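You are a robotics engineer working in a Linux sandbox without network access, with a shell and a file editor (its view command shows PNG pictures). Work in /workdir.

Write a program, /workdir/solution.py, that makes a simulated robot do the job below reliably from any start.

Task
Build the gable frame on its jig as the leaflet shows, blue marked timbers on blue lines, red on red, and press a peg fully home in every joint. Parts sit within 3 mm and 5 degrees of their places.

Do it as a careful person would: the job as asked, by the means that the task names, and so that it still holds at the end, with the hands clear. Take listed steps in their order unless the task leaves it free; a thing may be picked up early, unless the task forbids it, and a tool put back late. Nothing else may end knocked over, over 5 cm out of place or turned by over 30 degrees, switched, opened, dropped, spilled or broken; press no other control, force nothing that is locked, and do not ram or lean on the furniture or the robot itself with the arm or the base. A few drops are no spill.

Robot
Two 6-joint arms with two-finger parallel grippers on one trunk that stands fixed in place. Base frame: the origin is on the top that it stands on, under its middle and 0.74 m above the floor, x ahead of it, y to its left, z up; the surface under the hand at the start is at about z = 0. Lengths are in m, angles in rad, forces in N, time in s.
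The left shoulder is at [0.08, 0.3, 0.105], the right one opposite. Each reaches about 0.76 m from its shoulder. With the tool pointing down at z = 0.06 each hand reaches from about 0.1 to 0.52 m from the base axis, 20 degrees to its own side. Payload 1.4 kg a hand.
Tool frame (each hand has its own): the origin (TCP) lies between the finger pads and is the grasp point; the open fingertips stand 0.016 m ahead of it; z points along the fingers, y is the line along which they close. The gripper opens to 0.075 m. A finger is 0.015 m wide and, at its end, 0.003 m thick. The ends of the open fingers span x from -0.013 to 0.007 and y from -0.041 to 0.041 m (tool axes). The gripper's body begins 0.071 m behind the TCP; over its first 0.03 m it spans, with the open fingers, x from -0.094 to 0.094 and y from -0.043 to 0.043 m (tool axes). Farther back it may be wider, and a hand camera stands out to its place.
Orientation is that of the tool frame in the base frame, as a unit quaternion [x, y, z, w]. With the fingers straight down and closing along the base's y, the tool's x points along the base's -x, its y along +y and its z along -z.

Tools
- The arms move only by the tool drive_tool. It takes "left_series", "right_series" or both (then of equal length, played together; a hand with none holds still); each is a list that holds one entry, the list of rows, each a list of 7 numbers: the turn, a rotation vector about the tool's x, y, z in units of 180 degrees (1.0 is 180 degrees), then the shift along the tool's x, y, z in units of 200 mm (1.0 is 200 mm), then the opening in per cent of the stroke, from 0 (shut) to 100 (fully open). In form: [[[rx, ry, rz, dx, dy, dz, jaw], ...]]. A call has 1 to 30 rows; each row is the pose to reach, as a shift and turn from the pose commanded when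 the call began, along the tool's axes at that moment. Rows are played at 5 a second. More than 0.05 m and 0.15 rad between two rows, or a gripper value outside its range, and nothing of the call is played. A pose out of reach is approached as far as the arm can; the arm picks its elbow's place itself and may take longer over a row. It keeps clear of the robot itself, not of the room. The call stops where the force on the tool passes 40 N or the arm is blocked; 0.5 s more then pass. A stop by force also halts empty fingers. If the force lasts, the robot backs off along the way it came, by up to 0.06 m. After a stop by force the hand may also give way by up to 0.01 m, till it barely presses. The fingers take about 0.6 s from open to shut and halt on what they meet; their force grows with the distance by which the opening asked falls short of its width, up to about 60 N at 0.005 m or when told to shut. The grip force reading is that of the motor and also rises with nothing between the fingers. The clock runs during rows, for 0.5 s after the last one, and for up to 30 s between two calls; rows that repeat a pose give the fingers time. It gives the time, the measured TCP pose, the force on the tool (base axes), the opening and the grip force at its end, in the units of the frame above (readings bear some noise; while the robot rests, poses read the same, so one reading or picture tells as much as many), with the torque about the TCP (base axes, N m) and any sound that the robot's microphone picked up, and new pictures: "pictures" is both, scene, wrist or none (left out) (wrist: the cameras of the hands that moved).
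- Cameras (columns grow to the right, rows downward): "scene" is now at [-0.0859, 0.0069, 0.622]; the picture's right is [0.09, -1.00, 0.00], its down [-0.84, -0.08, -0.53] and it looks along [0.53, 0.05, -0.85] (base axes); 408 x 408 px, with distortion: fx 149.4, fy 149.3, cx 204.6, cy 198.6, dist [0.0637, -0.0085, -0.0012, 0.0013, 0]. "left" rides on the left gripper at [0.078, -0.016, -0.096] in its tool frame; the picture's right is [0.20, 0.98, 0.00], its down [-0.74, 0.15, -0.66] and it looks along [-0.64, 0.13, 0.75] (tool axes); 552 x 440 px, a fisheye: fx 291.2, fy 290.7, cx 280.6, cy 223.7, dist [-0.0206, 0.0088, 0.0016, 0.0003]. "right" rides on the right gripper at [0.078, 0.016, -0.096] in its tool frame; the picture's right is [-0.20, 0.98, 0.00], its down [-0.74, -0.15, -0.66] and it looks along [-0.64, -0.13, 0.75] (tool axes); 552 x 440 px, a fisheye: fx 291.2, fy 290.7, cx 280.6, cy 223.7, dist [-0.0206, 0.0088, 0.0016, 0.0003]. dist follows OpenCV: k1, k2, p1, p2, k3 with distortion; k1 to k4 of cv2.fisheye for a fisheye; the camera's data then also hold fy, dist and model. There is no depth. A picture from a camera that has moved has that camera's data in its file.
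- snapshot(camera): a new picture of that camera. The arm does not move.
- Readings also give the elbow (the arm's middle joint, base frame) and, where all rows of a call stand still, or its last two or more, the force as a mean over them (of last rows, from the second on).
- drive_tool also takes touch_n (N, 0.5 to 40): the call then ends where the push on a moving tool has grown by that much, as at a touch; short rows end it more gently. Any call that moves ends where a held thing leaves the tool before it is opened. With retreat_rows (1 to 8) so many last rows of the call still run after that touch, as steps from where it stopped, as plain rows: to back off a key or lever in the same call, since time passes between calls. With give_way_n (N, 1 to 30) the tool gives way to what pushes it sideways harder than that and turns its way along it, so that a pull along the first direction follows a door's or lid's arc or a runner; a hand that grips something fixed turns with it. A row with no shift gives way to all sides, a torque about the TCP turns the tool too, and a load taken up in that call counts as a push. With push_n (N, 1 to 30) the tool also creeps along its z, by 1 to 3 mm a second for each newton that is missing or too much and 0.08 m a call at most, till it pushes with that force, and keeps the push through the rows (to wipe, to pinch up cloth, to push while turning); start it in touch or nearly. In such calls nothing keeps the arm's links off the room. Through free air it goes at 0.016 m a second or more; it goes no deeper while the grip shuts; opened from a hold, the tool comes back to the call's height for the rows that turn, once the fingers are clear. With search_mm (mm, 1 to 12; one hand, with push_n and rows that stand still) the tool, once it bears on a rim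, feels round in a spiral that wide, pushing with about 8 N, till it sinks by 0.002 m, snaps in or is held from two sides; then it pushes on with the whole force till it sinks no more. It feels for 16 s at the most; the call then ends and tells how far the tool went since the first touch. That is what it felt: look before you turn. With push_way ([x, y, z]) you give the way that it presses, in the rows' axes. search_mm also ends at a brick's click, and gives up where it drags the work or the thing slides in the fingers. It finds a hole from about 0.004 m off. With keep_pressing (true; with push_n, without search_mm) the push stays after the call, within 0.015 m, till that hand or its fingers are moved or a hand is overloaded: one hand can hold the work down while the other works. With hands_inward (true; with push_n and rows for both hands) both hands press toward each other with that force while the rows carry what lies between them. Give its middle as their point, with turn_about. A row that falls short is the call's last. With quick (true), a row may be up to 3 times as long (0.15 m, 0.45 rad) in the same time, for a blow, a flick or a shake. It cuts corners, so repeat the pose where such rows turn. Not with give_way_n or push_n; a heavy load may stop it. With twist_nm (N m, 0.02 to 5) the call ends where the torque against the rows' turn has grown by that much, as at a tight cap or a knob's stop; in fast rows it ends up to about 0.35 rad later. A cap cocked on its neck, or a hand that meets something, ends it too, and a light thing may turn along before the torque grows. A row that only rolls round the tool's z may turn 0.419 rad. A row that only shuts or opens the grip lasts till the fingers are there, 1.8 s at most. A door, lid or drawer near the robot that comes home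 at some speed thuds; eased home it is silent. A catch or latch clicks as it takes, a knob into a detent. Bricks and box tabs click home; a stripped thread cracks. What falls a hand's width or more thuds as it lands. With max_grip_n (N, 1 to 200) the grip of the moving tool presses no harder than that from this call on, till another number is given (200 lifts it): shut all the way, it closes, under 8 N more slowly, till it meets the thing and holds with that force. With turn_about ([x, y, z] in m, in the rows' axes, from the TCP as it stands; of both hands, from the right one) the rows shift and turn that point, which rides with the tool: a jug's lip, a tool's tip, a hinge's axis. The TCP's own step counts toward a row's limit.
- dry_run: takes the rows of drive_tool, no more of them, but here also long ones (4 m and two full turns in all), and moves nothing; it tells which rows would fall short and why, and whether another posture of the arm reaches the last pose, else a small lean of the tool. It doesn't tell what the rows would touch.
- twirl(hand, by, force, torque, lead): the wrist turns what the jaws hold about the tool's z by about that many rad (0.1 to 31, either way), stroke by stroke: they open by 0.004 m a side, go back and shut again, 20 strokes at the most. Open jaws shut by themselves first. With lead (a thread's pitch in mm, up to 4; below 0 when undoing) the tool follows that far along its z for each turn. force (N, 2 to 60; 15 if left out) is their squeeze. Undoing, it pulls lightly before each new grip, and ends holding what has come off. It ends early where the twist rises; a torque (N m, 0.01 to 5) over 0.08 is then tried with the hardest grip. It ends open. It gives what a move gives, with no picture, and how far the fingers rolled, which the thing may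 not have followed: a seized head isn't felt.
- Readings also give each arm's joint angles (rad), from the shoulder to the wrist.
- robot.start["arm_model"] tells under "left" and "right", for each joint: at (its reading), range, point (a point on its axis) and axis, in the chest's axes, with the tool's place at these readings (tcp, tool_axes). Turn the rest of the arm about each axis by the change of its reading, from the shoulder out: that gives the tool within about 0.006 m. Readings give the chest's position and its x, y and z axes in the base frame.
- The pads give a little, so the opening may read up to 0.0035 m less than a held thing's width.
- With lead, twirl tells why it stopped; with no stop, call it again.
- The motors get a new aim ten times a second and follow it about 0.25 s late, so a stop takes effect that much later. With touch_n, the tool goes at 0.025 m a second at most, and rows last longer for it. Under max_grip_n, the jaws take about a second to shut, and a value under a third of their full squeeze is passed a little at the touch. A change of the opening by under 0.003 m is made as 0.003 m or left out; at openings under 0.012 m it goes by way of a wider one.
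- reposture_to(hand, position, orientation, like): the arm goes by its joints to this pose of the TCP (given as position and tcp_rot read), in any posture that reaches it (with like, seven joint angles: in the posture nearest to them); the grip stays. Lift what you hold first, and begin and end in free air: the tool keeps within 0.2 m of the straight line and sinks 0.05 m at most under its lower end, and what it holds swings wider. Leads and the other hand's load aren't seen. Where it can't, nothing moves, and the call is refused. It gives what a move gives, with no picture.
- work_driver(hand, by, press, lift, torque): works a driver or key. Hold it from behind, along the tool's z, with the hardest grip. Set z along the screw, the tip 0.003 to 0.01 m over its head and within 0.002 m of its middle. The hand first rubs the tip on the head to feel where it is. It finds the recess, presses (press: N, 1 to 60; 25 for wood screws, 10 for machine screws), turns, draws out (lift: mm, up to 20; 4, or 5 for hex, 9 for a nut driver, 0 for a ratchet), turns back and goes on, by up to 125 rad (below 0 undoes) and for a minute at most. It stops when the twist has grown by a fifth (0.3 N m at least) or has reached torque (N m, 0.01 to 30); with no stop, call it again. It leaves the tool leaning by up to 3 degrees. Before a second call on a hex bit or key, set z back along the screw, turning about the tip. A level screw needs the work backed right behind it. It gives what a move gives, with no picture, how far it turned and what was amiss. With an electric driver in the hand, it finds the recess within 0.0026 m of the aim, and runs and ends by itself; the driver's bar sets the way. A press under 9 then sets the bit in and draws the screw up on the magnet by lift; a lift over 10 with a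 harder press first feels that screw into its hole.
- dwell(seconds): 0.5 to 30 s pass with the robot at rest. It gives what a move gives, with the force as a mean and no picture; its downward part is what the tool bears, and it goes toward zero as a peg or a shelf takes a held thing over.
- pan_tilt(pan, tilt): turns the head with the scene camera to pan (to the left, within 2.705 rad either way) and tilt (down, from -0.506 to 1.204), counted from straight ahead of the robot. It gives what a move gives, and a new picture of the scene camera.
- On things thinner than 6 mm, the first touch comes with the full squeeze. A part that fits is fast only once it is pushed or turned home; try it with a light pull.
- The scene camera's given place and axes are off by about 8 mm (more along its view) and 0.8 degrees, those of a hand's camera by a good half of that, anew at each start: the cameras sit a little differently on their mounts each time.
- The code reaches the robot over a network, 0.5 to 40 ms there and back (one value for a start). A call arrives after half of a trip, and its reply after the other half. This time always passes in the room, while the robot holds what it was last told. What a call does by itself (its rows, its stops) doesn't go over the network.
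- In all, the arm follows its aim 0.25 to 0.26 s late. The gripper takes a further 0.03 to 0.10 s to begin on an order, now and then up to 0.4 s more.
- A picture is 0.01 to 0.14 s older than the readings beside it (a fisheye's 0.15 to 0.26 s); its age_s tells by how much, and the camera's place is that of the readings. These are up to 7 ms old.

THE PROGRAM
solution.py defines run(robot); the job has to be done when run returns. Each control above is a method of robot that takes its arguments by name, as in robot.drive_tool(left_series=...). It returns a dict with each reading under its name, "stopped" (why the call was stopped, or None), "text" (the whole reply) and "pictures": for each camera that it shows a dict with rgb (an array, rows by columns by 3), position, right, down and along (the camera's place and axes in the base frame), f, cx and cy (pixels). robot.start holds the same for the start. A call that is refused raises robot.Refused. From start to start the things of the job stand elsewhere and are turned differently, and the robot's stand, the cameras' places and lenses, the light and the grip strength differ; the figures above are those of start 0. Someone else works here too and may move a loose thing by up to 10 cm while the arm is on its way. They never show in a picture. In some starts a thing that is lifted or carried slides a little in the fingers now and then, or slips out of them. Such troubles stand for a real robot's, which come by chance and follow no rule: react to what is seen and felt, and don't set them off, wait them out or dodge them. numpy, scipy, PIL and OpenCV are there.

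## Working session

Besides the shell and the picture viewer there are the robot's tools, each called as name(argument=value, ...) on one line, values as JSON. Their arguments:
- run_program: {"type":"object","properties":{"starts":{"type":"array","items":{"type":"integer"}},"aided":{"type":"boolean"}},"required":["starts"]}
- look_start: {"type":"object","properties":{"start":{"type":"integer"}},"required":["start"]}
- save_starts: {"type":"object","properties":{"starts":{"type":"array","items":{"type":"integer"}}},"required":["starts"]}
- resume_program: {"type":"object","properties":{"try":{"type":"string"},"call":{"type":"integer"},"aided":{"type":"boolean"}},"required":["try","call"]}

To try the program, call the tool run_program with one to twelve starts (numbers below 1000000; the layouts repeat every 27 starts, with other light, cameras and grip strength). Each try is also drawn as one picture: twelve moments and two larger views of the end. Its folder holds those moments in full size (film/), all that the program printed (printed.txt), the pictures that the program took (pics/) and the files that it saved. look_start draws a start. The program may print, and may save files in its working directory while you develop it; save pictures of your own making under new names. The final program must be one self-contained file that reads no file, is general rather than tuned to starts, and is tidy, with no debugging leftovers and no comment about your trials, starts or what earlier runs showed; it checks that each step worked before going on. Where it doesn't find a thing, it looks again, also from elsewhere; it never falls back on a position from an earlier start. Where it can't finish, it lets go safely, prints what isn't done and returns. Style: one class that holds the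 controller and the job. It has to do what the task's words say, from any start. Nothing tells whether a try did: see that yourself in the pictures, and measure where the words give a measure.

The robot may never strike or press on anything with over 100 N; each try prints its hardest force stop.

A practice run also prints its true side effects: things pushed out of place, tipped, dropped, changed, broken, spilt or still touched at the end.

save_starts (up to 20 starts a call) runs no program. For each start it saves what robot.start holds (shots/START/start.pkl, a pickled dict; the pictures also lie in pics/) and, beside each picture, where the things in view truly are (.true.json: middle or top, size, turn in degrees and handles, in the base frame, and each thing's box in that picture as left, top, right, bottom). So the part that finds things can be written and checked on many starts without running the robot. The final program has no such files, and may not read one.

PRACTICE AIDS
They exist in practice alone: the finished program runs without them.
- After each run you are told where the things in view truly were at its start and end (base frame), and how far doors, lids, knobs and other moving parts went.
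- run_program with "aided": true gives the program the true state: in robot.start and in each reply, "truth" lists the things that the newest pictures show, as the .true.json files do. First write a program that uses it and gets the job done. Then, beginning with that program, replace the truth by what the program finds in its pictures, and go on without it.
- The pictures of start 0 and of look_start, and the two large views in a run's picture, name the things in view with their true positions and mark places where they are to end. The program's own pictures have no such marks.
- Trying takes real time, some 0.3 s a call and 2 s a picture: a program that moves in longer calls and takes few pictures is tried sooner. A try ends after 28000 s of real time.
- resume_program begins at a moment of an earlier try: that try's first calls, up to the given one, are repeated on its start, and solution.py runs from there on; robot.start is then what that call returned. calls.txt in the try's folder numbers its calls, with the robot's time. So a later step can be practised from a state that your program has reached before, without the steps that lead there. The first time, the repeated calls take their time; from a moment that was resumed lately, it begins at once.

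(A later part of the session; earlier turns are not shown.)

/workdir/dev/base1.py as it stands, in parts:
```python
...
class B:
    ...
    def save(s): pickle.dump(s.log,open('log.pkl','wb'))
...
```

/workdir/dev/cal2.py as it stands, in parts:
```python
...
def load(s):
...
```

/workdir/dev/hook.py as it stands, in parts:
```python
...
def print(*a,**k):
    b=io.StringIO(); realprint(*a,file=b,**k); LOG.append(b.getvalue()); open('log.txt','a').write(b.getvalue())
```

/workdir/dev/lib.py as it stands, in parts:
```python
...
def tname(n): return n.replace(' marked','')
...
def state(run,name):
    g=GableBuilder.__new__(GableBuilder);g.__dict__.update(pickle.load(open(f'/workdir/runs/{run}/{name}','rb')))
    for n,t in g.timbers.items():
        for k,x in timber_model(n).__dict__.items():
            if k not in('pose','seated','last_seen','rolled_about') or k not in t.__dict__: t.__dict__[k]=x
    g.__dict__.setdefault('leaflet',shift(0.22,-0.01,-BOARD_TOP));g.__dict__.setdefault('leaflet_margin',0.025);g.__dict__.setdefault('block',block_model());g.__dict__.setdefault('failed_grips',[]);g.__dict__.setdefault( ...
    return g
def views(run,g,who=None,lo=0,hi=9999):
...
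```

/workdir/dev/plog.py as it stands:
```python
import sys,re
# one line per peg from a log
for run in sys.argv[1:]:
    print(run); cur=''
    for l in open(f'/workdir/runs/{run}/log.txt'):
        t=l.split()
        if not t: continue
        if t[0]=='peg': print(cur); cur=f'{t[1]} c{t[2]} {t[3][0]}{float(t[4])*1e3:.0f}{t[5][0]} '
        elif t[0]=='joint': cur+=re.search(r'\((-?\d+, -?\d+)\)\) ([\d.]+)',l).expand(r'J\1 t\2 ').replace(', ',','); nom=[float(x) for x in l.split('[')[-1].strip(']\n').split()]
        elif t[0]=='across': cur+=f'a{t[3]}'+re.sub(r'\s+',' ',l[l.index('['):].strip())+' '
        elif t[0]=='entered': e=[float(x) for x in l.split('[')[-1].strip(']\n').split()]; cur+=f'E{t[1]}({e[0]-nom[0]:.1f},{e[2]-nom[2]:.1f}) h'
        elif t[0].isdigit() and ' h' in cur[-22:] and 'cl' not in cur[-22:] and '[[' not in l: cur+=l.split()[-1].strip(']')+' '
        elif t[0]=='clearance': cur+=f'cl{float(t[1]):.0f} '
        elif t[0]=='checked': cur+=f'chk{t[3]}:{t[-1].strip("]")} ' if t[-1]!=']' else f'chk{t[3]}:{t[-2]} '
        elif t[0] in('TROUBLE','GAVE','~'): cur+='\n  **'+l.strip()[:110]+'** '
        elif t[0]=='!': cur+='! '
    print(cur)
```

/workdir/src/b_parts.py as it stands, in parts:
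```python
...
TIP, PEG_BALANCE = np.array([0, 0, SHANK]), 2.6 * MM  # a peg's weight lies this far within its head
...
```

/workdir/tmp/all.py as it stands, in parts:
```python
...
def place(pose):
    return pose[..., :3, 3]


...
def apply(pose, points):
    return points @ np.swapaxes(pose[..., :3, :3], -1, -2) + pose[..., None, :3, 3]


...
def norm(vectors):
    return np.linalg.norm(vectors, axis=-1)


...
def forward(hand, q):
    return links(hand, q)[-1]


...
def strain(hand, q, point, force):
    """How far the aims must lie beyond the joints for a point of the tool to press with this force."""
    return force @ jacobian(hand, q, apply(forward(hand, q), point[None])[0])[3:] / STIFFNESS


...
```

```bash
cd /workdir; python3 dev/plog.py 042_start19; python3 dev/plog.py 042_start1; python3 dev/plog.py 042_start15
```

```text
042_start19

  **TROUBLE the red brace has slid in the fingers 193** 
288 c0.7 r8T J0,-150 t0.26 a1.0[-0.8 -0. -2. ] E0(-1.6,-1.5) h-0.7 cl3 chk1.0:-0.8 
315 c0.8 r8T J0,150 t0.26 a1.0[-2.2 -0. -0.9] E1(-2.0,-0.8) h0.6 cl4 chk1.0:-0.4 
348 c0.9 r8T J72,-78 t0.26 a0.9[ 0.1 -0. -1.9] E1(0.6,-4.4) h0.9 cl1 chk0.81:0.4 
383 c1.2 r8T 
  **TROUBLE a peg has moved 386** 
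393 c1.5 r8T J72,78 t0.26 a1.0[-0.6 -0. -3.2] E0(-0.0,-0.0) h-4.5 cl5 chk0.95:0.1 
421 c0.7 r8T J0,-40 t0.26 a1.0[ 1. -0. -4.6] E0(1.2,-1.1) h-4.7 cl4 chk0.9:0.3 
448 c5.9 r13F 
461 c0.7 r8T J0,40 t0.26 a1.0[-1. -0. -3.5] E1(-1.1,-4.3) h0.1 cl0 chk0.95:-0.7 
496 c6.6 r13F 
509 c0.8 r8T J-65,-105 t0.26 a0.91[ 1.4 -0. -0.4] E2(1.0,-1.0) h-0.5 cl4 chk1.0:-0.3 
547 c7.1 r13F 
560 c0.7 r8T J-65,105 t0.26 a1.0[-1.5 -0. -2.4] E1(-2.0,-3.4) h0.1 cl1 chk1.0:-0.5 
595 c12.4 r35F 
608 c0.7 r8T J0,-105 t0.26 a1.0[-1.7 -0. -1.2] E0(-0.4,-0.0) h-2.8 cl5 chk0.81:1. 
684 c1.1 r8T J0,105 t0.26 a0.86[ 0.1 0. -3.9] E5(0.3,-4.9) h-0.4 cl0 chk0.9:-0.5 
745 c17.6 r0F 
757 c9.2 l13F 
  **TROUBLE a peg has moved 759** 
815 c8.7 r8T J150,0 t0.4 a1.0[-6.3 -0. -1.4] E1(-6.8,-0.0) h-0.3 cl2 chk0.9:0.4 
042_start1

243 c3.2 r8T J0,-150 t0.26 a1.0[-1.1 -0. -1. ] E0(-1.0,-1.0) h0.2 cl4 chk1.0:-0.4 
270 c5.7 r13F 
283 c0.7 r8T J0,150 t0.26 a1.0[-0.9 0. 1.2] E1(-1.0,0.4) h0.2 cl5 chk0.95:-0. 
319 c8.2 r13F 
333 c0.8 r8T J72,-78 t0.26 a1.0[-1.6 -0. -0.3] E1(-1.6,-1.5) h-0.6 cl3 chk0.81:-0.9 
366 c9.1 r13F 
  **TROUBLE a peg has moved 369** 
376 c7.9 r13F 
388 c0.6 r8T 
  **TROUBLE a peg has moved 390** 
397 c3.0 r8T J72,78 t0.26 a0.89[ 1.8 -0. -1.1] E0(1.7,-1.3) h0.5 cl4 chk0.95:0.1 
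426 c8.6 r35F 
439 c0.6 r8T J0,-40 t0.26 a1.0[-0.7 -0. -0.6] E7(-0.6,-0.6) h-0.2 cl4 chk0.86:0.5 
516 c9.7 r35F 
529 c0.8 r8T J0,40 t0.26 a1.0[0.3 0. 0.8] 
  **TROUBLE a peg does not find its hole 610** 
619 c5.9 r13F 
  **TROUBLE a peg has moved 622** 
629 c11.1 r13F 
  **TROUBLE the fingers missed the peg 638** 
645 c3.3 r8T J0,40 t0.26 a1.0[ 0.5 -0. 0. ] E3(0.4,-2.0) h-1.1 cl3 chk0.9:-0.2 
695 c7.2 l8F 
  **TROUBLE a peg has moved 697** 
703 c8.7 l35F 
  **TROUBLE a peg has moved 705** 
711 c9.4 r35F 
724 c0.8 r8T J-65,-105 t0.26 a1.0[-2.9 0. 0.2] E2(-2.7,-2.3) h-0.3 cl2 chk1.0:-0. 
767 c21.4 r35F ! ! 
  **TROUBLE the right arm stopped short (out of reach) 776** 
786 c5.8 r13F 
  **TROUBLE a peg has moved 788** 
795 c6.3 r8F 
807 c0.6 r8T J-65,105 t0.26 a1.0[0.5 0. 0.5] E0(0.3,-0.2) h0.2 cl5 chk0.95:-0.6 
835 c14.2 r8T J0,-105 t0.26 a1.0[-5.5 -0. -0.4] E7(-5.2,0.9) h-0.3 cl4 chk0.86:0.7 
915 c22.6 l0F 
925 c13.3 r35F 
  **TROUBLE a peg has moved 928** 
935 c14.7 r35F 
  **TROUBLE the fingers missed the peg 943** 
950 c13.4 r0F 
961 c12.4 r0F 
971 c15.9 r0F 
981 c15.2 r0F 
991 c14.7 r0F 
1001 c14.4 r0F 
1011 c13.4 r0F 
1021 c16.5 r0F 
1031 c15.2 r0F 
1041 c16.1 r0F 
1051 c17.7 l0F 
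1063 c15.2 r0F 
  **TROUBLE a peg does not get home 1069** 
1076 c13.8 l0F 
1089 c14.7 l0F 
1103 c17.3 r0F 
1113 c16.1 r0F 
1123 c16.3 r0F 
1133 c13.4 r0F 
1143 c16.1 l0F 
1157 c17.2 r0F 
1167 c16.0 r0F 
1177 c15.8 l0F 
1190 c20.2 r0F 
1200 c16.3 r0F 
  **TROUBLE a peg does not get home 1206** 
1213 c16.3 r0F 
1223 c14.7 r0F 
1233 c16.2 r0F 
1243 c16.3 r0F 
1255 c17.7 r0F 
1266 c17.1 r0F 
1277 c18.3 r0F 
1288 c18.7 r0F 
1298 c15.4 r0F 
1308 c18.4 l0F 
1321 c17.5 r0F 
1331 c19.8 r0F 
  **TROUBLE a peg does not get home 1337** 
1344 c18.7 r0F 
1355 c17.8 r0F 
1365 c17.9 r0F 
1375 c18.6 r0F 
1385 c18.8 r0F 
1396 c17.1 r35F 
1408 c0.7 r8T J0,105 t0.26 
  **TROUBLE the left hand missed a peg 1422** 
1431 c0.7 r8T J0,105 t0.26 a1.0[-0.4 -0. -0.8] E6(-0.7,-0.4) h cl4 chk0.95:-0.5 
1500 c23.2 r0F 
1513 c1.1 r8T J150,0 t0.4 a0.71[ 0.8 -0. -2.4] E0(-0.5,-1.0) h-1.3 cl4 chk0.9:-0.9 
042_start15

274 c0.7 r8T J0,-150 t0.26 a1.0[-0.5 -0. -1.2] E3(-0.3,-1.2) h-0.1 cl4 chk0.95:-0. 
327 c0.8 r8T J0,150 t0.26 a1.0[-0.1 -0. -1.7] E3(-0.3,-1.7) h0.3 cl3 chk0.95:-0.3 
377 c1.0 r8T J72,-78 t0.26 a1.0[-0.4 -0. -1.9] E1(-0.3,-2.7) h0.4 cl2 chk0.86:-0.4 
414 c1.1 r8T J72,78 t0.26 a1.0[ 1.4 -0. -0.9] E6(0.6,-1.3) h0.3 cl4 chk0.95:-0.7 
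487 c1.4 r8T J0,-40 t0.26 a1.0[-2.1 -0. -2.7] E1(-1.7,-1.3) h-2.1 cl3 chk1.0:0.1 
521 c6.8 r8T J0,40 t0.26 a1.0[-1.6 -0. 0.2] E2(-0.9,2.5) h-2.1 cl7 chk1.0:0. 
566 c7.5 r13F 
579 c0.9 r8T J-65,-105 t0.26 a1.0[-1.1 -0. -1.2] E3(-1.3,-3.0) h0.1 cl2 chk1.0:-0.4 
626 c5.5 r8T J-65,105 t0.26 a1.0[-5. 0. 2.8] 
  **TROUBLE a peg does not find its hole 707** 
716 c8.4 l13F 
  **TROUBLE a peg has moved 718** 
724 c5.3 r8T J-65,105 t0.26 a1.0[-1.3 0. 0.2] E4(-1.0,-0.0) h-0.4 cl5 chk1.0:-0.9 
778 c17.8 r13F 
791 c0.7 r8T J0,-105 t0.26 a1.0[ 0.5 -0. -0.9] E0(0.2,-1.7) h0.2 cl3 chk0.81:0.4 
818 c16.4 r0F 
829 c15.1 r0F 
839 c16.0 r0F 
850 c13.8 l0F 
862 c15.0 r0F 
872 c16.8 r0F 
883 c14.9 l0F 
895 c14.5 r0F 
906 c15.7 r0F 
916 c15.2 l0F 
930 c14.1 r0F 
940 c11.8 r35F ! 
  **TROUBLE the fingers missed the peg 950** 
957 c13.1 r35F 
  **TROUBLE the fingers missed the peg 966** 
973 c1.2 r8T J0,105 t0.26 a1.0[-0.1 -0. -1.6] E0(-0.6,-2.7) h0. cl2 chk0.9:0.8 
1001 c10.0 r35F 
1014 c0.7 r8T J150,0 t0.4 a1.0[-0.7 -0. -2.1] E2(-0.2,-3.6) h0.3 cl1 chk0.81:0.1 
```

```bash
cd /workdir; awk '/^peg 421/,/^peg 448/' runs/042_start19/log.txt | cut -c1-150;  echo; awk '/^peg 461/,/^peg 496/' runs/042_start19/log.txt | cut -c1-150; echo; awk '/^peg 529/,/^peg 619/' runs/042_start1/log.txt | grep -v measured| cut -c1-150
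```

```text
peg 421 0.7 right 0.008 True [ 296.439 -401.576    6.5  ] [-1.  0.  0.] None
    descended [-0.8  0.4  1. ]
   picked 428 0.97 0.0067
   joint ('tie beam', 'red brace', (0, -40)) 0.26 1.1 nominal [ 5.133  0.    40.932]
   across 435 10 1.0 [ 1.  -0.  -4.6]
    measured 9 0.82 [ 7.5 -0.1 37.6]
     439 [-3.1  1.5 37. ]
    measured 5 0.45 [ 7.5 -0.1 37.6]
     440 [-0.7  0.4 20.9]
     443 [-1.5  0.8  3.6]
    tip [0. 0. 0.]
   entered 0 [ 6.3  0.1 39.8]
     445 [-0.1 -0.2 -4.7]
  clearance 4.069347960198734
  checked 448 19 0.9 0.98 [-0.  -0.1  0.3]
saved p4.pkl at call 448 clock 991.1 cpu 179
peg 448 5.9 right 0.013 False [ 188.016 -181.291    6.5  ] [0.989 0.    0.149] None

peg 461 0.7 right 0.008 True [ 212.997 -171.918    6.5  ] [-1.  0.  0.] None
    descended [-0.6  1.1  0.6]
   picked 467 0.97 0.0064
   joint ('tie beam', 'blue brace', (0, 40)) 0.26 1.0 nominal [ 5.133  0.    40.932]
   across 474 11 1.0 [-1.  -0.  -3.5]
    measured 0 0.0 [ 3.2 -0.  37.8]
     478 [-1.2 -2.3 38.7]
    measured 7 0.7 [ 3.2 -0.  37.8]
     479 [ 0.3  1.4 22.4]
    measured 8 0.8 [ 3.3 -0.  37.8]
     480 [-0.9  0.8 23.2]
    measured 8 0.8 [ 3.2 -0.  37.8]
     481 [-0.1  0.8 25.2]
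     484 [-1.6  1.9 18.8]
    tip [0.991 0.949 1.   ]
    measured 0 0.0 [ 3.3 -0.  37.6]
     485 [-2.5  2.  32.9]
    measured 8 0.8 [ 3.4 -0.  37.6]
     486 [-0.9  0.5 21.8]
    measured 6 0.6 [ 3.4 -0.  37.6]
     487 [-1.4  0.7 20.8]
    measured 9 0.9 [ 3.4  0.  37.6]
     488 [ 0.7  0.4 25.1]
     491 [ 0.8 -0.2  5.6]
    tip [0.002 0.    0.   ]
   entered 1 [ 4.  -0.1 36.6]
     493 [-0.1  0.1  0.1]
  clearance 0.4120936018955981
  checked 496 20 0.95 0.94 [ 0.1  0.1 -0.7]
saved p5.pkl at call 496 clock 1099.0 cpu 187
peg 496 6.6 right 0.013 False [ 562.805 -145.961    6.5  ] [-0.9    0.     0.435] None

peg 529 0.8 right 0.008 True [ 468.862 -213.771    6.5  ] [-0.989  0.     0.149] None
    descended [-0.1  0.6 -0.3]
   picked 535 0.98 0.0065
   joint ('tie beam', 'blue brace', (0, 40)) 0.26 1.0 nominal [ 5.133  0.    40.932]
   across 542 11 1.0 [0.3 0.  0.8]
     546 [-0.2 -0.3 38.2]
     547 [-0.8  1.2 23.7]
     548 [ 0.3  0.4 24.2]
     551 [-2.3  2.  19.2]
    tip [1. 1. 1.]
     552 [-1.3  2.3 35. ]
     553 [-1.2  2.  21.4]
     554 [-2.1  1.  21. ]
     555 [ 1.3 -0.5 24.6]
     556 [-1.8  1.3 22.7]
     559 [-2.2  1.4 19.2]
    tip [1. 1. 1.]
     560 [-1.1  1.6 34.9]
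     561 [-1.2  0.9 21.9]
     562 [-1.3  0.9 23.6]
     563 [-0.1  0.9 24.4]
     566 [-2.3  1.6 19. ]
    tip [1.    0.999 0.988]
     567 [-2.1  1.8 34.1]
     568 [-1.1  1.1 22.4]
     569 [-1.9  1.8 21.9]
     570 [ 1.4 -0.9 24.4]
     571 [-0.2  0.4 24.3]
     574 [-1.9  2.3 19. ]
    tip [1. 1. 1.]
     575 [-0.7  3.  34.5]
     576 [-1.5  2.1 21.2]
     577 [-2.4  1.8 22.1]
     578 [ 1.3 -0.3 25.7]
     579 [-1.3 -0.3 22.9]
     582 [-3.3  0.9 19. ]
    tip [1. 1. 1.]
     583 [-3.5  1.6 33.7]
     584 [-0.9  0.5 22.6]
     585 [-0.9 -0.  21.7]
     588 [-2.5  1.2 19. ]
    tip [1. 1. 1.]
     589 [-2.4  2.5 34.2]
     590 [-1.3  1.8 23.1]
     591 [-0.7  1.1 21.7]
     592 [-0.4  0.5 23.9]
     595 [-2.3  1.5 19. ]
    tip [1. 1. 1.]
     596 [-2.3  3.1 34.9]
     597 [-1.4  2.5 22.9]
     598 [ 0.5  2.1 23. ]
     599 [-0.8  0.5 23.3]
     602 [-2.1  1.1 19. ]
    tip [1. 1. 1.]
     603 [-2.9  1.  34.4]
     604 [-1.8  0.3 22.4]
     605 [-1.6  1.  21.2]
     606 [-0.   0.3 23.6]
     609 [-1.6  2.5 18.9]
    tip [1. 1. 1.]
TROUBLE a peg does not find its hole 610
saved trouble610.pkl at call 610 clock 1296.7 cpu 213
peg 619 5.9 right 0.013 False [290.655 102.247  30.149] [0.955 0.    0.296] None
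```

```bash
cd /workdir; cat dev/lib.py; cat tmp/t94.py; cat tmp/t24.py; cat tmp/t93.py
```

```text
import pickle, sys, json, glob, os, time
open('/workdir/tmp/all.py','w').write(''.join(open(f).read() for f in sorted(glob.glob('/workdir/src/*.py'))));exec(compile(open('/workdir/tmp/all.py').read(),'/workdir/tmp/all.py','exec'))
np.set_printoptions(precision=3,suppress=True,linewidth=170)
def oldpics(run,tag=None):
    L=pickle.load(open(f'/workdir/runs/{run}/log.pkl','rb'));out=[];last=None
    for t,res,c in L:
        if 'clock' in res: last=res
        if res.get('pictures') and (tag is None or t==tag):
            for cam,p in res['pictures'].items(): p['cam']=cam;p['res']=last;p['cmd']=c;p['tag']=t;out.append(p)
    return out
def tile(ims,cols,out='/workdir/tmp/a.png',sc=1):
    h=max(m.shape[0] for m in ims);w=max(m.shape[1] for m in ims)
    W=np.zeros((h*((len(ims)+cols-1)//cols),w*cols,3),np.uint8)
    for i,m in enumerate(ims): W[(i//cols)*h:(i//cols)*h+m.shape[0],(i%cols)*w:(i%cols)*w+m.shape[1]]=m if m.ndim==3 else m[...,None]
    if sc!=1: W=cv2.resize(W,None,fx=sc,fy=sc,interpolation=cv2.INTER_CUBIC if sc>1 else cv2.INTER_AREA)
    cv2.imwrite(out,W[...,::-1])
def bright(m,g=1.4): return np.clip(m.astype(float)*g,0,255).astype(np.uint8)
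def overlay(view,sets,sc=2,g=1.3):
    im=cv2.resize(bright(view.picture['rgb'],g),None,fx=sc,fy=sc,interpolation=cv2.INTER_CUBIC)
    for P,col in sets:
        for u in project(view,P[:,:3]):
            if abs(u).max()<2000: cv2.circle(im,tuple(np.round(((u+.5)*sc-.5)*16).astype(int).tolist()),14,col,-1,cv2.LINE_AA,4)
    return im
def truth(s):
    seen={}
    for c in ['scene','left','right']:
        for t in json.load(open(f'/workdir/shots/{s}/pics/000_{c}.true.json'))['things']:
            seen[(t['name'],tuple(t['centre']))]=t
    return list(seen.values())
def readpose(res,h):
    T=shift(*res[h+'_position']);T[:3,:3]=Rotation.from_quat(res[h+'_tcp_rot']).as_matrix();return T
def offline(run):
    s=int(run.split('start')[1]); st=pickle.load(open(f'/workdir/shots/{s}/start.pkl','rb'))
    return GableBuilder(SimpleNamespace(start=st))
def oldview(g,p):
    h=p['cam'];arm=g.left if h=='left' else g.right
    arm.q=inverse(h,readpose(p['res'],h));T=shift(*p['cmd'][h][0]);T[:3,:3]=p['cmd'][h][1];arm.aim=inverse(h,T);arm.width=p['res'][h+'_grip_width']
    return g.make_view(arm,p)
def tname(n): return n.replace(' marked','')
GR={}
def state(run,name):
    g=GableBuilder.__new__(GableBuilder);g.__dict__.update(pickle.load(open(f'/workdir/runs/{run}/{name}','rb')))
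    for n,t in g.timbers.items():
        for k,x in timber_model(n).__dict__.items():
            if k not in('pose','seated','last_seen','rolled_about') or k not in t.__dict__: t.__dict__[k]=x
    g.__dict__.setdefault('leaflet',shift(0.22,-0.01,-BOARD_TOP));g.__dict__.setdefault('leaflet_margin',0.025);g.__dict__.setdefault('block',block_model());g.__dict__.setdefault('failed_grips',[]);g.__dict__.setdefault('pegs',[]);g.__dict__.setdefault('stirred',None);g.lines=jig_lines(list(g.timbers.values()))
    return g
def views(run,g,who=None,lo=0,hi=9999):
    out=[]
    for f in sorted(glob.glob(f'/workdir/runs/{run}/v/*.pkl')):
        if not lo<=int(f[-8:-4])<=hi: continue
        d=pickle.load(open(f,'rb'))
        if who and who not in d['who']: continue
        d['picture']['rgb']=cv2.imdecode(d.pop('png'),1);v=SimpleNamespace(**d);v.keys=None;v.arm=g.left if v.hand=='left' else g.right
        v.free=g.free_pixels(v,g.view_tool(v),v.width);v.oak=oak_map(v.picture['rgb'],np.percentile(v.arm.board_tints,60,0)) if getattr(v.arm,'board_tints',None) else None;out.append(v)
    return out
exec(open('/workdir/dev/lib.py').read())
run=sys.argv[1]; ims=[]
for n in sys.argv[2].split(','):
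    d=pickle.load(open(f'runs/{run}/v/{int(n):04d}.pkl','rb')); im=bright(cv2.imdecode(d['png'],1),1.2).copy()
    cv2.putText(im,f"{n} {d['hand']} {d['who'][-4]} w{d['width']*1e3:.1f}",(3,16),0,.6,(255,0,0),2); ims.append(im)
tile(ims,3,sc=float(sys.argv[3]) if len(sys.argv)>3 else .75)
exec(open('/workdir/dev/lib.py').read())
ims=[]
for spec in sys.argv[1:]:
    run,name,ns=spec.split(':');g=state(run,name+'.pkl')
    for n in map(int,ns.split(',')):
      for v in views(run,g,None,n,n):
        sets=[(apply(t.pose,t.edges[:,:3]),(0,255,0)) for t in g.timbers.values() if t.pose is not None and not t.seated]
        sets+=[(silhouette(v,p.pose),(0,255,255)) for p in g.pegs]
        if v.held in g.timbers: sets.append((apply(g.view_tool(v)@v.grip,g.timbers[v.held].edges[:,:3]),(255,0,255)))
        if v.held=='peg': sets.append((silhouette(v,g.view_tool(v)@v.grip),(255,0,255)))
        im=overlay(v,sets,1);cv2.putText(im,f'{run[9:]}:{v.n}',(5,20),0,.7,(255,255,0),2);ims.append(im)
tile(ims,3)
exec(open('/workdir/dev/lib.py').read())
import re
out=[]
for run in sorted(glob.glob('runs/039_start*')+glob.glob('runs/040_start*')+glob.glob('runs/036_start*')):
    run=run[5:]; L=open(f'runs/{run}/log.txt').read().split('\n')
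    saves=[(int(m.group(2)),m.group(1)) for l in L for m in [re.match(r'saved (\S+) at call (\d+)',l)] if m]
    for i,l in enumerate(L):
        m=re.match(r'  checked (\d+) (\d+) (\S+) (\S+) \[(.*)\]',l)
        if not m: continue
        n=int(m.group(1)); high=float(L[i-2].strip(' ]').split()[-1]) if 'clearance' in L[i-1] and L[i-2].strip().endswith(']') else np.nan
        st=next((s for c,s in saves if c>=n),None)
        if st is None: continue
        g=state(run,st); g.robot=SimpleNamespace(n=0); v=views(run,g,None,n,n)
        if not v: continue
        v=v[0]; tool=g.view_tool(v); tip=place(tool@shift(z=0.016))
        joint=min(JOINTS,key=lambda j:norm(place(g.home(j))[:2]-tip[:2])); home=place(g.home(joint))
        tz=np.nan
        T=v.truth or []; T=T.get('things',T) if isinstance(T,dict) else T
        tie=[t for t in T if 'tie' in t['name']]
        if tie:
            c=np.array(tie[0]['centre']); want=c[:2]+np.array(joint[2])*MM
            ps=[t for t in T if t['name']=='oak peg' and norm(np.array(t['centre'][:2])-want)<0.006]
            if ps: tz=ps[0]['centre'][2]*1e3
        out.append((run,st,n,joint,high,int(m.group(2)),float(m.group(3)),float(m.group(5).split()[-1]),tz))
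pickle.dump(out,open('tmp/checks.pkl','wb'))
A=np.array([o[4:] for o in out]); print(len(A),np.isfinite(A[:,4]).sum())
print('high pct',np.nanpercentile(A[:,0],[0,5,25,50,75,95,100]),'share<.6',(A[:,2]<.6).mean())
for tz in np.unique(A[np.isfinite(A[:,4]),4]):
    m=A[:,4]==tz; print(tz,m.sum(),'high',np.nanpercentile(A[m,0],[0,50,100]) if np.isfinite(A[m,0]).any() else None,'fit z',np.percentile(A[m,3],[0,10,50,90,100]))
for o in out:
    if o[4]>1.8 or (o[6]>=.6 and o[7]>1.2): print(o[0],o[2],o[3][2],o[4:])
```

```bash
cd /workdir; cat > tmp/t101.py <<'E'
exec(open('/workdir/dev/lib.py').read())
run,name=sys.argv[1],sys.argv[2]; last=None
for f in sorted(glob.glob(f'runs/{run}/v/*.pkl')):
    d=pickle.load(open(f,'rb')); T=d['truth'] or []; T=T.get('things',T) if isinstance(T,dict) else T
    for t in T:
        if tname(t['name'])==name:
            c=np.array(t['centre'])
            if last is None or norm(c-last)>0.0015: print(d['n'],d['who'][-4:],c,{k:t[k] for k in t if k in('turn','tilt','turn_deg')}); last=c
E
python3 tmp/t101.py 042_start19 "red brace" | tail -8;python3 tmp/t101.py 042_start1 "blue brace" | tail -8;  awk '/^peg 608/,/^peg 684/' runs/042_start19/log.txt | grep -v measured| cut -c1-150 | head -70
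```

```text
193 ['seat_timber', 'travel', 'look', 'drive'] [0.339 0.01  0.072] {'tilt': 0}
197 ['lay_down', 'travel', 'look', 'drive'] [0.307 0.072 0.07 ] {'tilt': 1}
203 ['reach_for', 'travel', 'look', 'drive'] [0.31  0.07  0.022] {'tilt': 0}
209 ['seat_timber', 'travel', 'look', 'drive'] [0.336 0.008 0.073] {'tilt': 0}
210 ['correct', 'move', 'follow', 'drive'] [0.337 0.009 0.046] {'tilt': 0}
211 ['correct', 'move', 'follow', 'drive'] [0.337 0.009 0.036] {'tilt': 0}
212 ['correct', 'move', 'follow', 'drive'] [0.337 0.008 0.022] {'tilt': 0}
755 ['survey', 'travel', 'look', 'drive'] [0.356 0.032 0.034] {'tilt': 28}
160 ['correct', 'move', 'follow', 'drive'] [0.338 0.153 0.042] {'tilt': 1}
163 ['correct', 'move', 'follow', 'drive'] [0.339 0.153 0.04 ] {'tilt': 6}
164 ['correct', 'move', 'follow', 'drive'] [0.34  0.153 0.042] {'tilt': 1}
165 ['correct', 'move', 'follow', 'drive'] [0.337 0.153 0.044] {'tilt': 1}
166 ['correct', 'move', 'follow', 'drive'] [0.336 0.152 0.034] {'tilt': 1}
167 ['correct', 'move', 'follow', 'drive'] [0.336 0.153 0.022] {'tilt': 1}
923 ['survey', 'travel', 'look', 'drive'] [0.34  0.142 0.032] {'tilt': 0}
1511 ['survey', 'travel', 'look', 'drive'] [0.353 0.135 0.032] {'tilt': 4}
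peg 608 0.7 right 0.008 True [ 303.279 -241.554    6.5  ] [-1.  0.  0.] None
    descended [0.7 0.2 1. ]
   picked 614 0.97 0.0064
   joint ('tie beam', 'red post', (0, -105)) 0.26 1.1 nominal [ 5.133  0.    40.932]
   across 621 11 1.0 [-1.7 -0.  -1.2]
     625 [-1.3 -0.7 37.9]
     626 [-0.4  0.1 22. ]
     629 [0.3 0.1 3.6]
    tip [0. 0. 0.]
   entered 0 [ 4.7 -0.1 40.9]
     631 [-0.1  0.2 -2.8]
  clearance 4.708793480139202
  checked 634 17 0.81 0.81 [0.1 0.1 1. ]
saved p8.pkl at call 634 clock 1393.7 cpu 213
leaflet 96.8883 [ 0.219  0.009 -0.012]
peg 684 1.1 right 0.008 True [ 231.177 -290.57     6.5  ] [ 0.955  0.    -0.296] None
```

```bash
cd /workdir; awk '/^peg 745/,/^peg 815/' runs/042_start19/log.txt | grep -v measured| cut -c1-170 | head -70; awk '/^peg 915/,/^peg 950/' runs/042_start1/log.txt | cut -c1-170; grep "^peg" runs/042_start1/log.txt | sed -n '22,62p' | cut -c1-150 | awk 'NR%4==0'; grep "^peg" runs/042_start15/log.txt | sed -n '14,30p' | cut -c1-150; ls runs/042_start19/v | awk '$0>"0730" && $0<"0765"' | tr '\n' ' '
```

```text
peg 745 17.6 right 0 False [385.918  35.752  18.5  ] [0.657 0.734 0.172] [0.018 0.045 0.   ]
    descended [-3.2 -3.1 -2. ]
peg 757 9.2 left 0.013 False [469.884  83.55   18.5  ] [ 0.895  0.066 -0.44 ] None
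TROUBLE a peg has moved 759
saved trouble759.pkl at call 759 clock 1707.1 cpu 285
leaflet 69.84109 [ 0.216  0.009 -0.012]
peg 815 8.7 right 0.008 True [ 411.053 -352.549    6.5  ] [-0.994 -0.    -0.112] None
peg 915 22.6 left 0 False [365.368 126.823  18.5  ] [ 0.707 -0.587  0.395] [ 0.022 -0.055  0.   ]
    descended [ 0.6 -1.2  1.2]
peg 925 13.3 right 0.035 False [ 370.591 -272.233    6.5  ] [ 0.146 -0.989  0.007] None
TROUBLE a peg has moved 928
saved trouble928.pkl at call 928 clock 1975.3 cpu 318
peg 935 14.7 right 0.035 False [ 370.797 -272.312    6.5  ] [-0.137  0.989  0.058] None
    descended [ 0.8  0.2 -0.3]
TROUBLE the fingers missed the peg 943
saved trouble943.pkl at call 943 clock 2008.2 cpu 324
peg 950 13.4 right 0 False [ 378.038 -278.499    6.5  ] [ 0.703 -0.664  0.255] [0.019 0.045 0.   ]
peg 835 14.2 right 0.008 True [ 111.368 -355.232    6.5  ] [-0.964 -0.    -0.265] None
peg 950 13.4 right 0 False [ 378.038 -278.499    6.5  ] [ 0.703 -0.664  0.255] [0.019 0.045 0.   ]
peg 991 14.7 right 0 False [ 378.414 -279.276    6.5  ] [ 0.178 -0.746  0.642] [0.025 0.059 0.   ]
peg 1031 15.2 right 0 False [ 377.522 -278.754    6.5  ] [-0.609  0.792 -0.05 ] [0.045 0.045 0.   ]
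peg 1076 13.8 left 0 False [ 376.621 -277.65     6.5  ] [-0.792 -0.565  0.233] [-0.035  0.035  0.   ]
peg 1123 16.3 right 0 False [ 376.354 -277.369    6.5  ] [ 0.359 -0.702  0.616] [0.    0.048 0.   ]
peg 1167 16.0 right 0 False [ 377.625 -279.101    6.5  ] [-0.493 -0.869  0.051] [-0.041  0.042  0.   ]
peg 1213 16.3 right 0 False [ 376.608 -277.569    6.5  ] [-0.269  0.935  0.23 ] [-0.037  0.037  0.   ]
peg 1255 17.7 right 0 False [ 376.769 -277.618    6.5  ] [ 0.874 -0.397  0.279] [0.023 0.054 0.   ]
peg 1298 15.4 right 0 False [ 376.599 -277.151    6.5  ] [0.714 0.7   0.031] [-0.034  0.035  0.   ]
peg 818 16.4 right 0 False [ 398.123 -268.203    6.5  ] [ 0.217 -0.766  0.605] [0.021 0.052 0.   ]
peg 829 15.1 right 0 False [ 441.469 -263.721    6.5  ] [-0.16  -0.85   0.502] [-0.043  0.043  0.   ]
peg 839 16.0 right 0 False [ 399.229 -268.478    6.5  ] [0.558 0.825 0.087] [-0.038  0.038  0.   ]
peg 850 13.8 left 0 False [ 398.335 -267.235    6.5  ] [-0.715 -0.665  0.216] [-0.035  0.035  0.   ]
peg 862 15.0 right 0 False [ 399.27  -267.775    6.5  ] [0.238 0.97  0.054] [-0.039  0.039  0.   ]
peg 872 16.8 right 0 False [ 398.432 -267.119    6.5  ] [ 0.756 -0.575  0.311] [0.019 0.045 0.   ]
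peg 883 14.9 left 0 False [ 398.928 -268.711    6.5  ] [0.818 0.027 0.574] [-0.     0.049  0.   ]
peg 895 14.5 right 0 False [ 399.334 -265.64     6.5  ] [0.088 0.995 0.048] [-0.048  0.02   0.   ]
peg 906 15.7 right 0 False [ 398.658 -262.046    6.5  ] [-0.286  0.954  0.085] [-0.047  0.02   0.   ]
peg 916 15.2 left 0 False [ 398.373 -263.243    6.5  ] [-0.677 -0.731  0.087] [-0.046  0.019  0.   ]
peg 930 14.1 right 0 False [ 442.235 -263.261    6.5  ] [-0.414  0.908  0.068] [-0.035  0.035  0.   ]
peg 940 11.8 right 0.035 False [ 442.98  -259.028    6.5  ] [ 0.057 -0.998  0.008] None
peg 957 13.1 right 0.035 False [ 398.967 -263.141    6.5  ] [ 0.038 -0.999  0.006] None
peg 973 1.2 right 0.008 True [ 435.021 -248.065    6.5  ] [-0.989  0.    -0.149] None
peg 1001 10.0 right 0.035 False [ 405.171 -265.588    6.5  ] [ 0.022  1.    -0.009] None
peg 1014 0.7 right 0.008 True [ 372.8   -210.391    6.5  ] [-1.  0.  0.] None
0730.pkl 0731.pkl 0732.pkl 0735.pkl 0736.pkl 0737.pkl 0740.pkl 0742.pkl 0745.pkl 0748.pkl 0749.pkl 0755.pkl 0757.pkl 0759.pkl 0763.pkl 
```

```bash
cd /workdir; ls runs/042_start19/*.pkl runs/042_start1/*.pkl | xargs -n1 basename | tr '\n' ' '; ls runs/042_start1/v | awk '$0>"0895" && $0<"0930"' | tr '\n' ' '; python3 tmp/t24.py 042_start19:p9:748,749,755 042_start1:p8:917,918,923
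```

```text
p0.pkl p1.pkl p10.pkl p2.pkl p3.pkl p4.pkl p5.pkl p6.pkl p7.pkl p8.pkl p9.pkl survey.pkl t0.pkl t1.pkl t2.pkl t3.pkl t4.pkl t5.pkl t6.pkl t7.pkl trouble1069.pkl trouble1206.pkl trouble1337.pkl trouble1422.pkl trouble369.pkl trouble390.pkl trouble610.pkl trouble622.pkl trouble638.pkl trouble697.pkl trouble705.pkl trouble776.pkl trouble788.pkl trouble928.pkl trouble943.pkl p0.pkl p1.pkl p10.pkl p2.pkl p3.pkl p4.pkl p5.pkl p6.pkl p7.pkl p8.pkl p9.pkl survey.pkl t0.pkl t1.pkl t2.pkl t3.pkl t4.pkl t5.pkl t6.pkl t7.pkl trouble193.pkl trouble386.pkl trouble759.pkl 0895.pkl 0898.pkl 0899.pkl 0900.pkl 0903.pkl 0904.pkl 0905.pkl 0906.pkl 0907.pkl 0910.pkl 0912.pkl 0915.pkl 0917.pkl 0918.pkl 0923.pkl 0925.pkl 0928.pkl 
```

View /workdir/tmp/a.png

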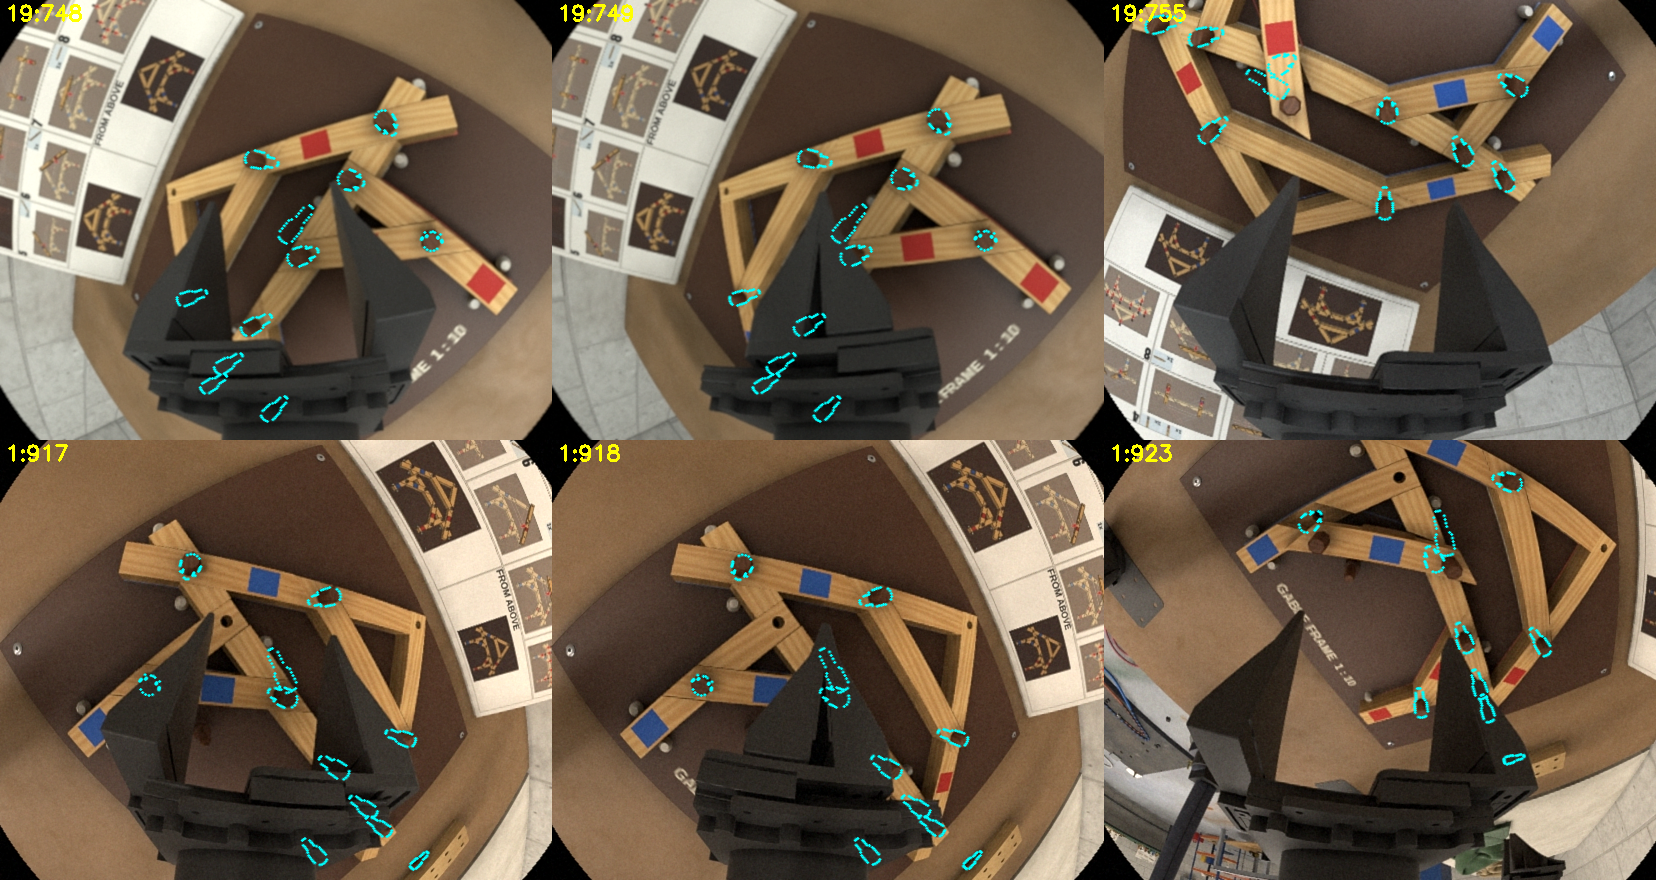

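```bash
cd /workdir
cat > tmp/t102.py <<'E'
import re,glob,sys,numpy as np
np.set_printoptions(precision=2,suppress=True,linewidth=170)
rows=[]
for f in sorted(sum([glob.glob(f'runs/{r}_start*/log.txt') for r in sys.argv[1:]],[])):
    L=[l for l in open(f).read().split('\n') if 'measured' not in l]; J=None; att=0
    s=int(f.split('start')[1].split('/')[0])
    for i,l in enumerate(L):
        m=re.search(r'joint \(.*\((-?\d+), (-?\d+)\)\) (\S+)',l)
        if m: J=(int(m.group(1)),int(m.group(2))); att=0; k=i
        if l.startswith('    tip'):
            v=lambda l:np.array(l[l.index('[')+1:l.index(']')].split(),float)
            try: land,hov=v(L[i-1]),v(L[i-2])
            except Exception: continue
            ok='entered' in L[i+1]
            r=np.array([(268 if s==2 else 368)+J[0]-60,81+J[1]-300.]); r/=np.linalg.norm(r); R=np.array([r,[-r[1],r[0]]])
            rows.append((s,*J,att,ok,*(R@hov[:2]),hov[2],*(R@land[:2]),land[2],len(L)*1000+k)); att+=1
A=np.array(rows,float); np.save('tmp/enter.npy',A)
print(len(A),'first-attempt success',A[A[:,3]==0,4].mean(),'later',A[A[:,3]>0,4].mean())
rim=A[A[:,4]==0]
print('rim: hover',rim[:,5:8].mean(0),rim[:,5:8].std(0),'land',rim[:,8:11].mean(0),rim[:,8:11].std(0))
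print('ok : hover',A[A[:,4]==1,5:8].mean(0),A[A[:,4]==1,5:8].std(0))
for s in np.unique(A[:,0]):
    m=(A[:,0]==s)&(A[:,4]==0); print(int(s),m.sum(),(A[:,0]==s).sum(),(A[m,8:10]-A[m,5:7]).mean(0) if m.any() else '',(A[m,8:10]-A[m,5:7]).std(0) if m.any() else '')
print(np.histogram(np.hypot(rim[:,8],rim[:,9]),[0,.5,1,1.5,2,2.5,3,4,9])[0])
print(np.histogram(rim[:,8],np.arange(-4,4.1,1))[0],np.histogram(rim[:,9],np.arange(-4,4.1,1))[0])
for j in sorted(set(map(tuple,A[:,1:3]))):
    m=(A[:,1]==j[0])&(A[:,2]==j[1]); r=m&(A[:,4]==0); print(j,m.sum(),A[m,4].mean().round(2),A[r,8:10].mean(0))
E
python3 tmp/t102.py 039 040 042; ls runs/042_start15/v | awk '$0>"0817" && $0<"0975"' | tr '\n' ' '; python3 tmp/t94.py 042_start15 820,821,841,842,897,898,942,943,960 .9
```

```text
552 first-attempt success 0.32286995515695066 later 0.44984802431610943
rim: hover [-0.41  0.1  24.26] [1.3  0.69 1.84] land [-2.29  0.06 18.65] [1.05 0.85 0.68]
ok : hover [-0.07  0.11 23.61] [0.84 0.54 1.89]
0 16 27 [-1.89  0.02] [2.   0.64]
1 62 83 [-2.21 -0.06] [1.32 0.55]
2 17 28 [-1.5  0.4] [1.01 0.59]
4 14 25 [-2.26  0.14] [1.7  0.64]
5 8 19 [-2.72  0.2 ] [2.55 1.2 ]
6 15 26 [-2.19  0.1 ] [0.96 0.9 ]
7 7 19 [-1.69 -0.34] [0.72 0.49]
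8 16 27 [-1.84  0.1 ] [0.69 0.69]
9 8 19 [-1.17 -0.1 ] [0.77 0.93]
10 12 23 [-1.95 -0.24] [0.84 0.59]
11 12 23 [-0.44 -0.24] [0.93 1.04]
12 17 28 [-2.02  0.  ] [0.9  0.64]
13 15 26 [-2.13 -0.02] [1.5  0.41]
14 25 36 [-0.88 -0.34] [1.07 0.75]
15 34 45 [-2.35  0.  ] [1.31 0.49]
16 7 18 [-1.83 -0.04] [1.24 0.4 ]
17 9 20 [-1.56 -0.15] [1.28 0.23]
18 26 37 [-1.79 -0.19] [1.31 0.61]
19 12 23 [-1.93  0.02] [0.78 0.96]
[ 0  7 12 74 81 77 60 21]
[ 48 145  97  12   9   2   0   1] [  3   4  26 105 161  31   2   0]
(np.float64(-65.0), np.float64(-105.0)) 48 0.42 [-1.49 -0.99]
(np.float64(-65.0), np.float64(105.0)) 59 0.34 [-2.65  0.2 ]
(np.float64(0.0), np.float64(-150.0)) 38 0.53 [-2.83  0.18]
(np.float64(0.0), np.float64(-105.0)) 52 0.38 [-2.29  0.1 ]
(np.float64(0.0), np.float64(-40.0)) 51 0.39 [-2.42  0.1 ]
(np.float64(0.0), np.float64(40.0)) 52 0.38 [-2.38  0.31]
(np.float64(0.0), np.float64(105.0)) 51 0.39 [-2.21 -0.01]
(np.float64(0.0), np.float64(150.0)) 55 0.36 [-2.47 -0.05]
(np.float64(72.0), np.float64(-78.0)) 44 0.48 [-2.16  0.23]
(np.float64(72.0), np.float64(78.0)) 50 0.4 [-2.29  0.31]
(np.float64(150.0), np.float64(0.0)) 52 0.37 [-2.01  0.26]
0818.pkl 0821.pkl 0822.pkl 0827.pkl 0829.pkl 0831.pkl 0832.pkl 0837.pkl 0839.pkl 0842.pkl 0843.pkl 0848.pkl 0850.pkl 0853.pkl 0854.pkl 0860.pkl 0862.pkl 0864.pkl 0865.pkl 0870.pkl 0872.pkl 0875.pkl 0876.pkl 0881.pkl 0883.pkl 0886.pkl 0887.pkl 0893.pkl 0895.pkl 0897.pkl 0898.pkl 0904.pkl 0906.pkl 0908.pkl 0909.pkl 0914.pkl 0916.pkl 0919.pkl 0920.pkl 0928.pkl 0930.pkl 0932.pkl 0933.pkl 0938.pkl 0940.pkl 0942.pkl 0943.pkl 0955.pkl 0957.pkl 0959.pkl 0960.pkl 0971.pkl 0973.pkl Traceback (most recent call last):
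  File "/workdir/tmp/t94.py", line 4, in <module>
    d=pickle.load(open(f'runs/{run}/v/{int(n):04d}.pkl','rb')); im=bright(cv2.imdecode(d['png'],1),1.2).copy()
                  ~~~~^^^^^^^^^^^^^^^^^^^^^^^^^^^^^^^^^^^^^^^
FileNotFoundError: [Errno 2] No such file or directory: 'runs/042_start15/v/0820.pkl'
```

```bash
cd /workdir; cat > tmp/t103.py <<'E'
exec(open('/workdir/dev/lib.py').read())
g=state('042_start1','trouble610.pkl')
for v in views('042_start1',g,None,546,551):
    pt=place(v.grip); d=strain('left',v.q,pt,[0,0,-2]); tip=lambda q:apply(forward('left',q)@v.grip,TIP[None])[0]
    print(v.n,v.q,d*1e3,(tip(v.q+d)-tip(v.q))*1e3)
E
python3 tmp/t103.py; python3 tmp/t94.py 042_start15 821,822,842,843,897,898,942,943,960 .9
```

```text
546 [-0.55   0.189  1.722  0.901  0.001  0.037] [ 0.     8.591  7.352  8.617 -0.362 -0.119] [-4.446  2.63  -5.438]
547 [-0.547  0.193  1.776  0.845  0.001  0.036] [ 0.     8.556  7.291  8.504 -0.329 -0.11 ] [-4.602  2.719 -5.367]
548 [-0.554  0.191  1.772  0.842  0.005  0.027] [ 0.     8.603  7.348  8.919 -0.428 -0.128] [-4.69   2.787 -5.47 ]
551 [-0.553  0.186  1.802  0.821 -0.001  0.037] [ 0.     8.522  7.304  8.765 -0.279 -0.102] [-4.702  2.829 -5.374]
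```

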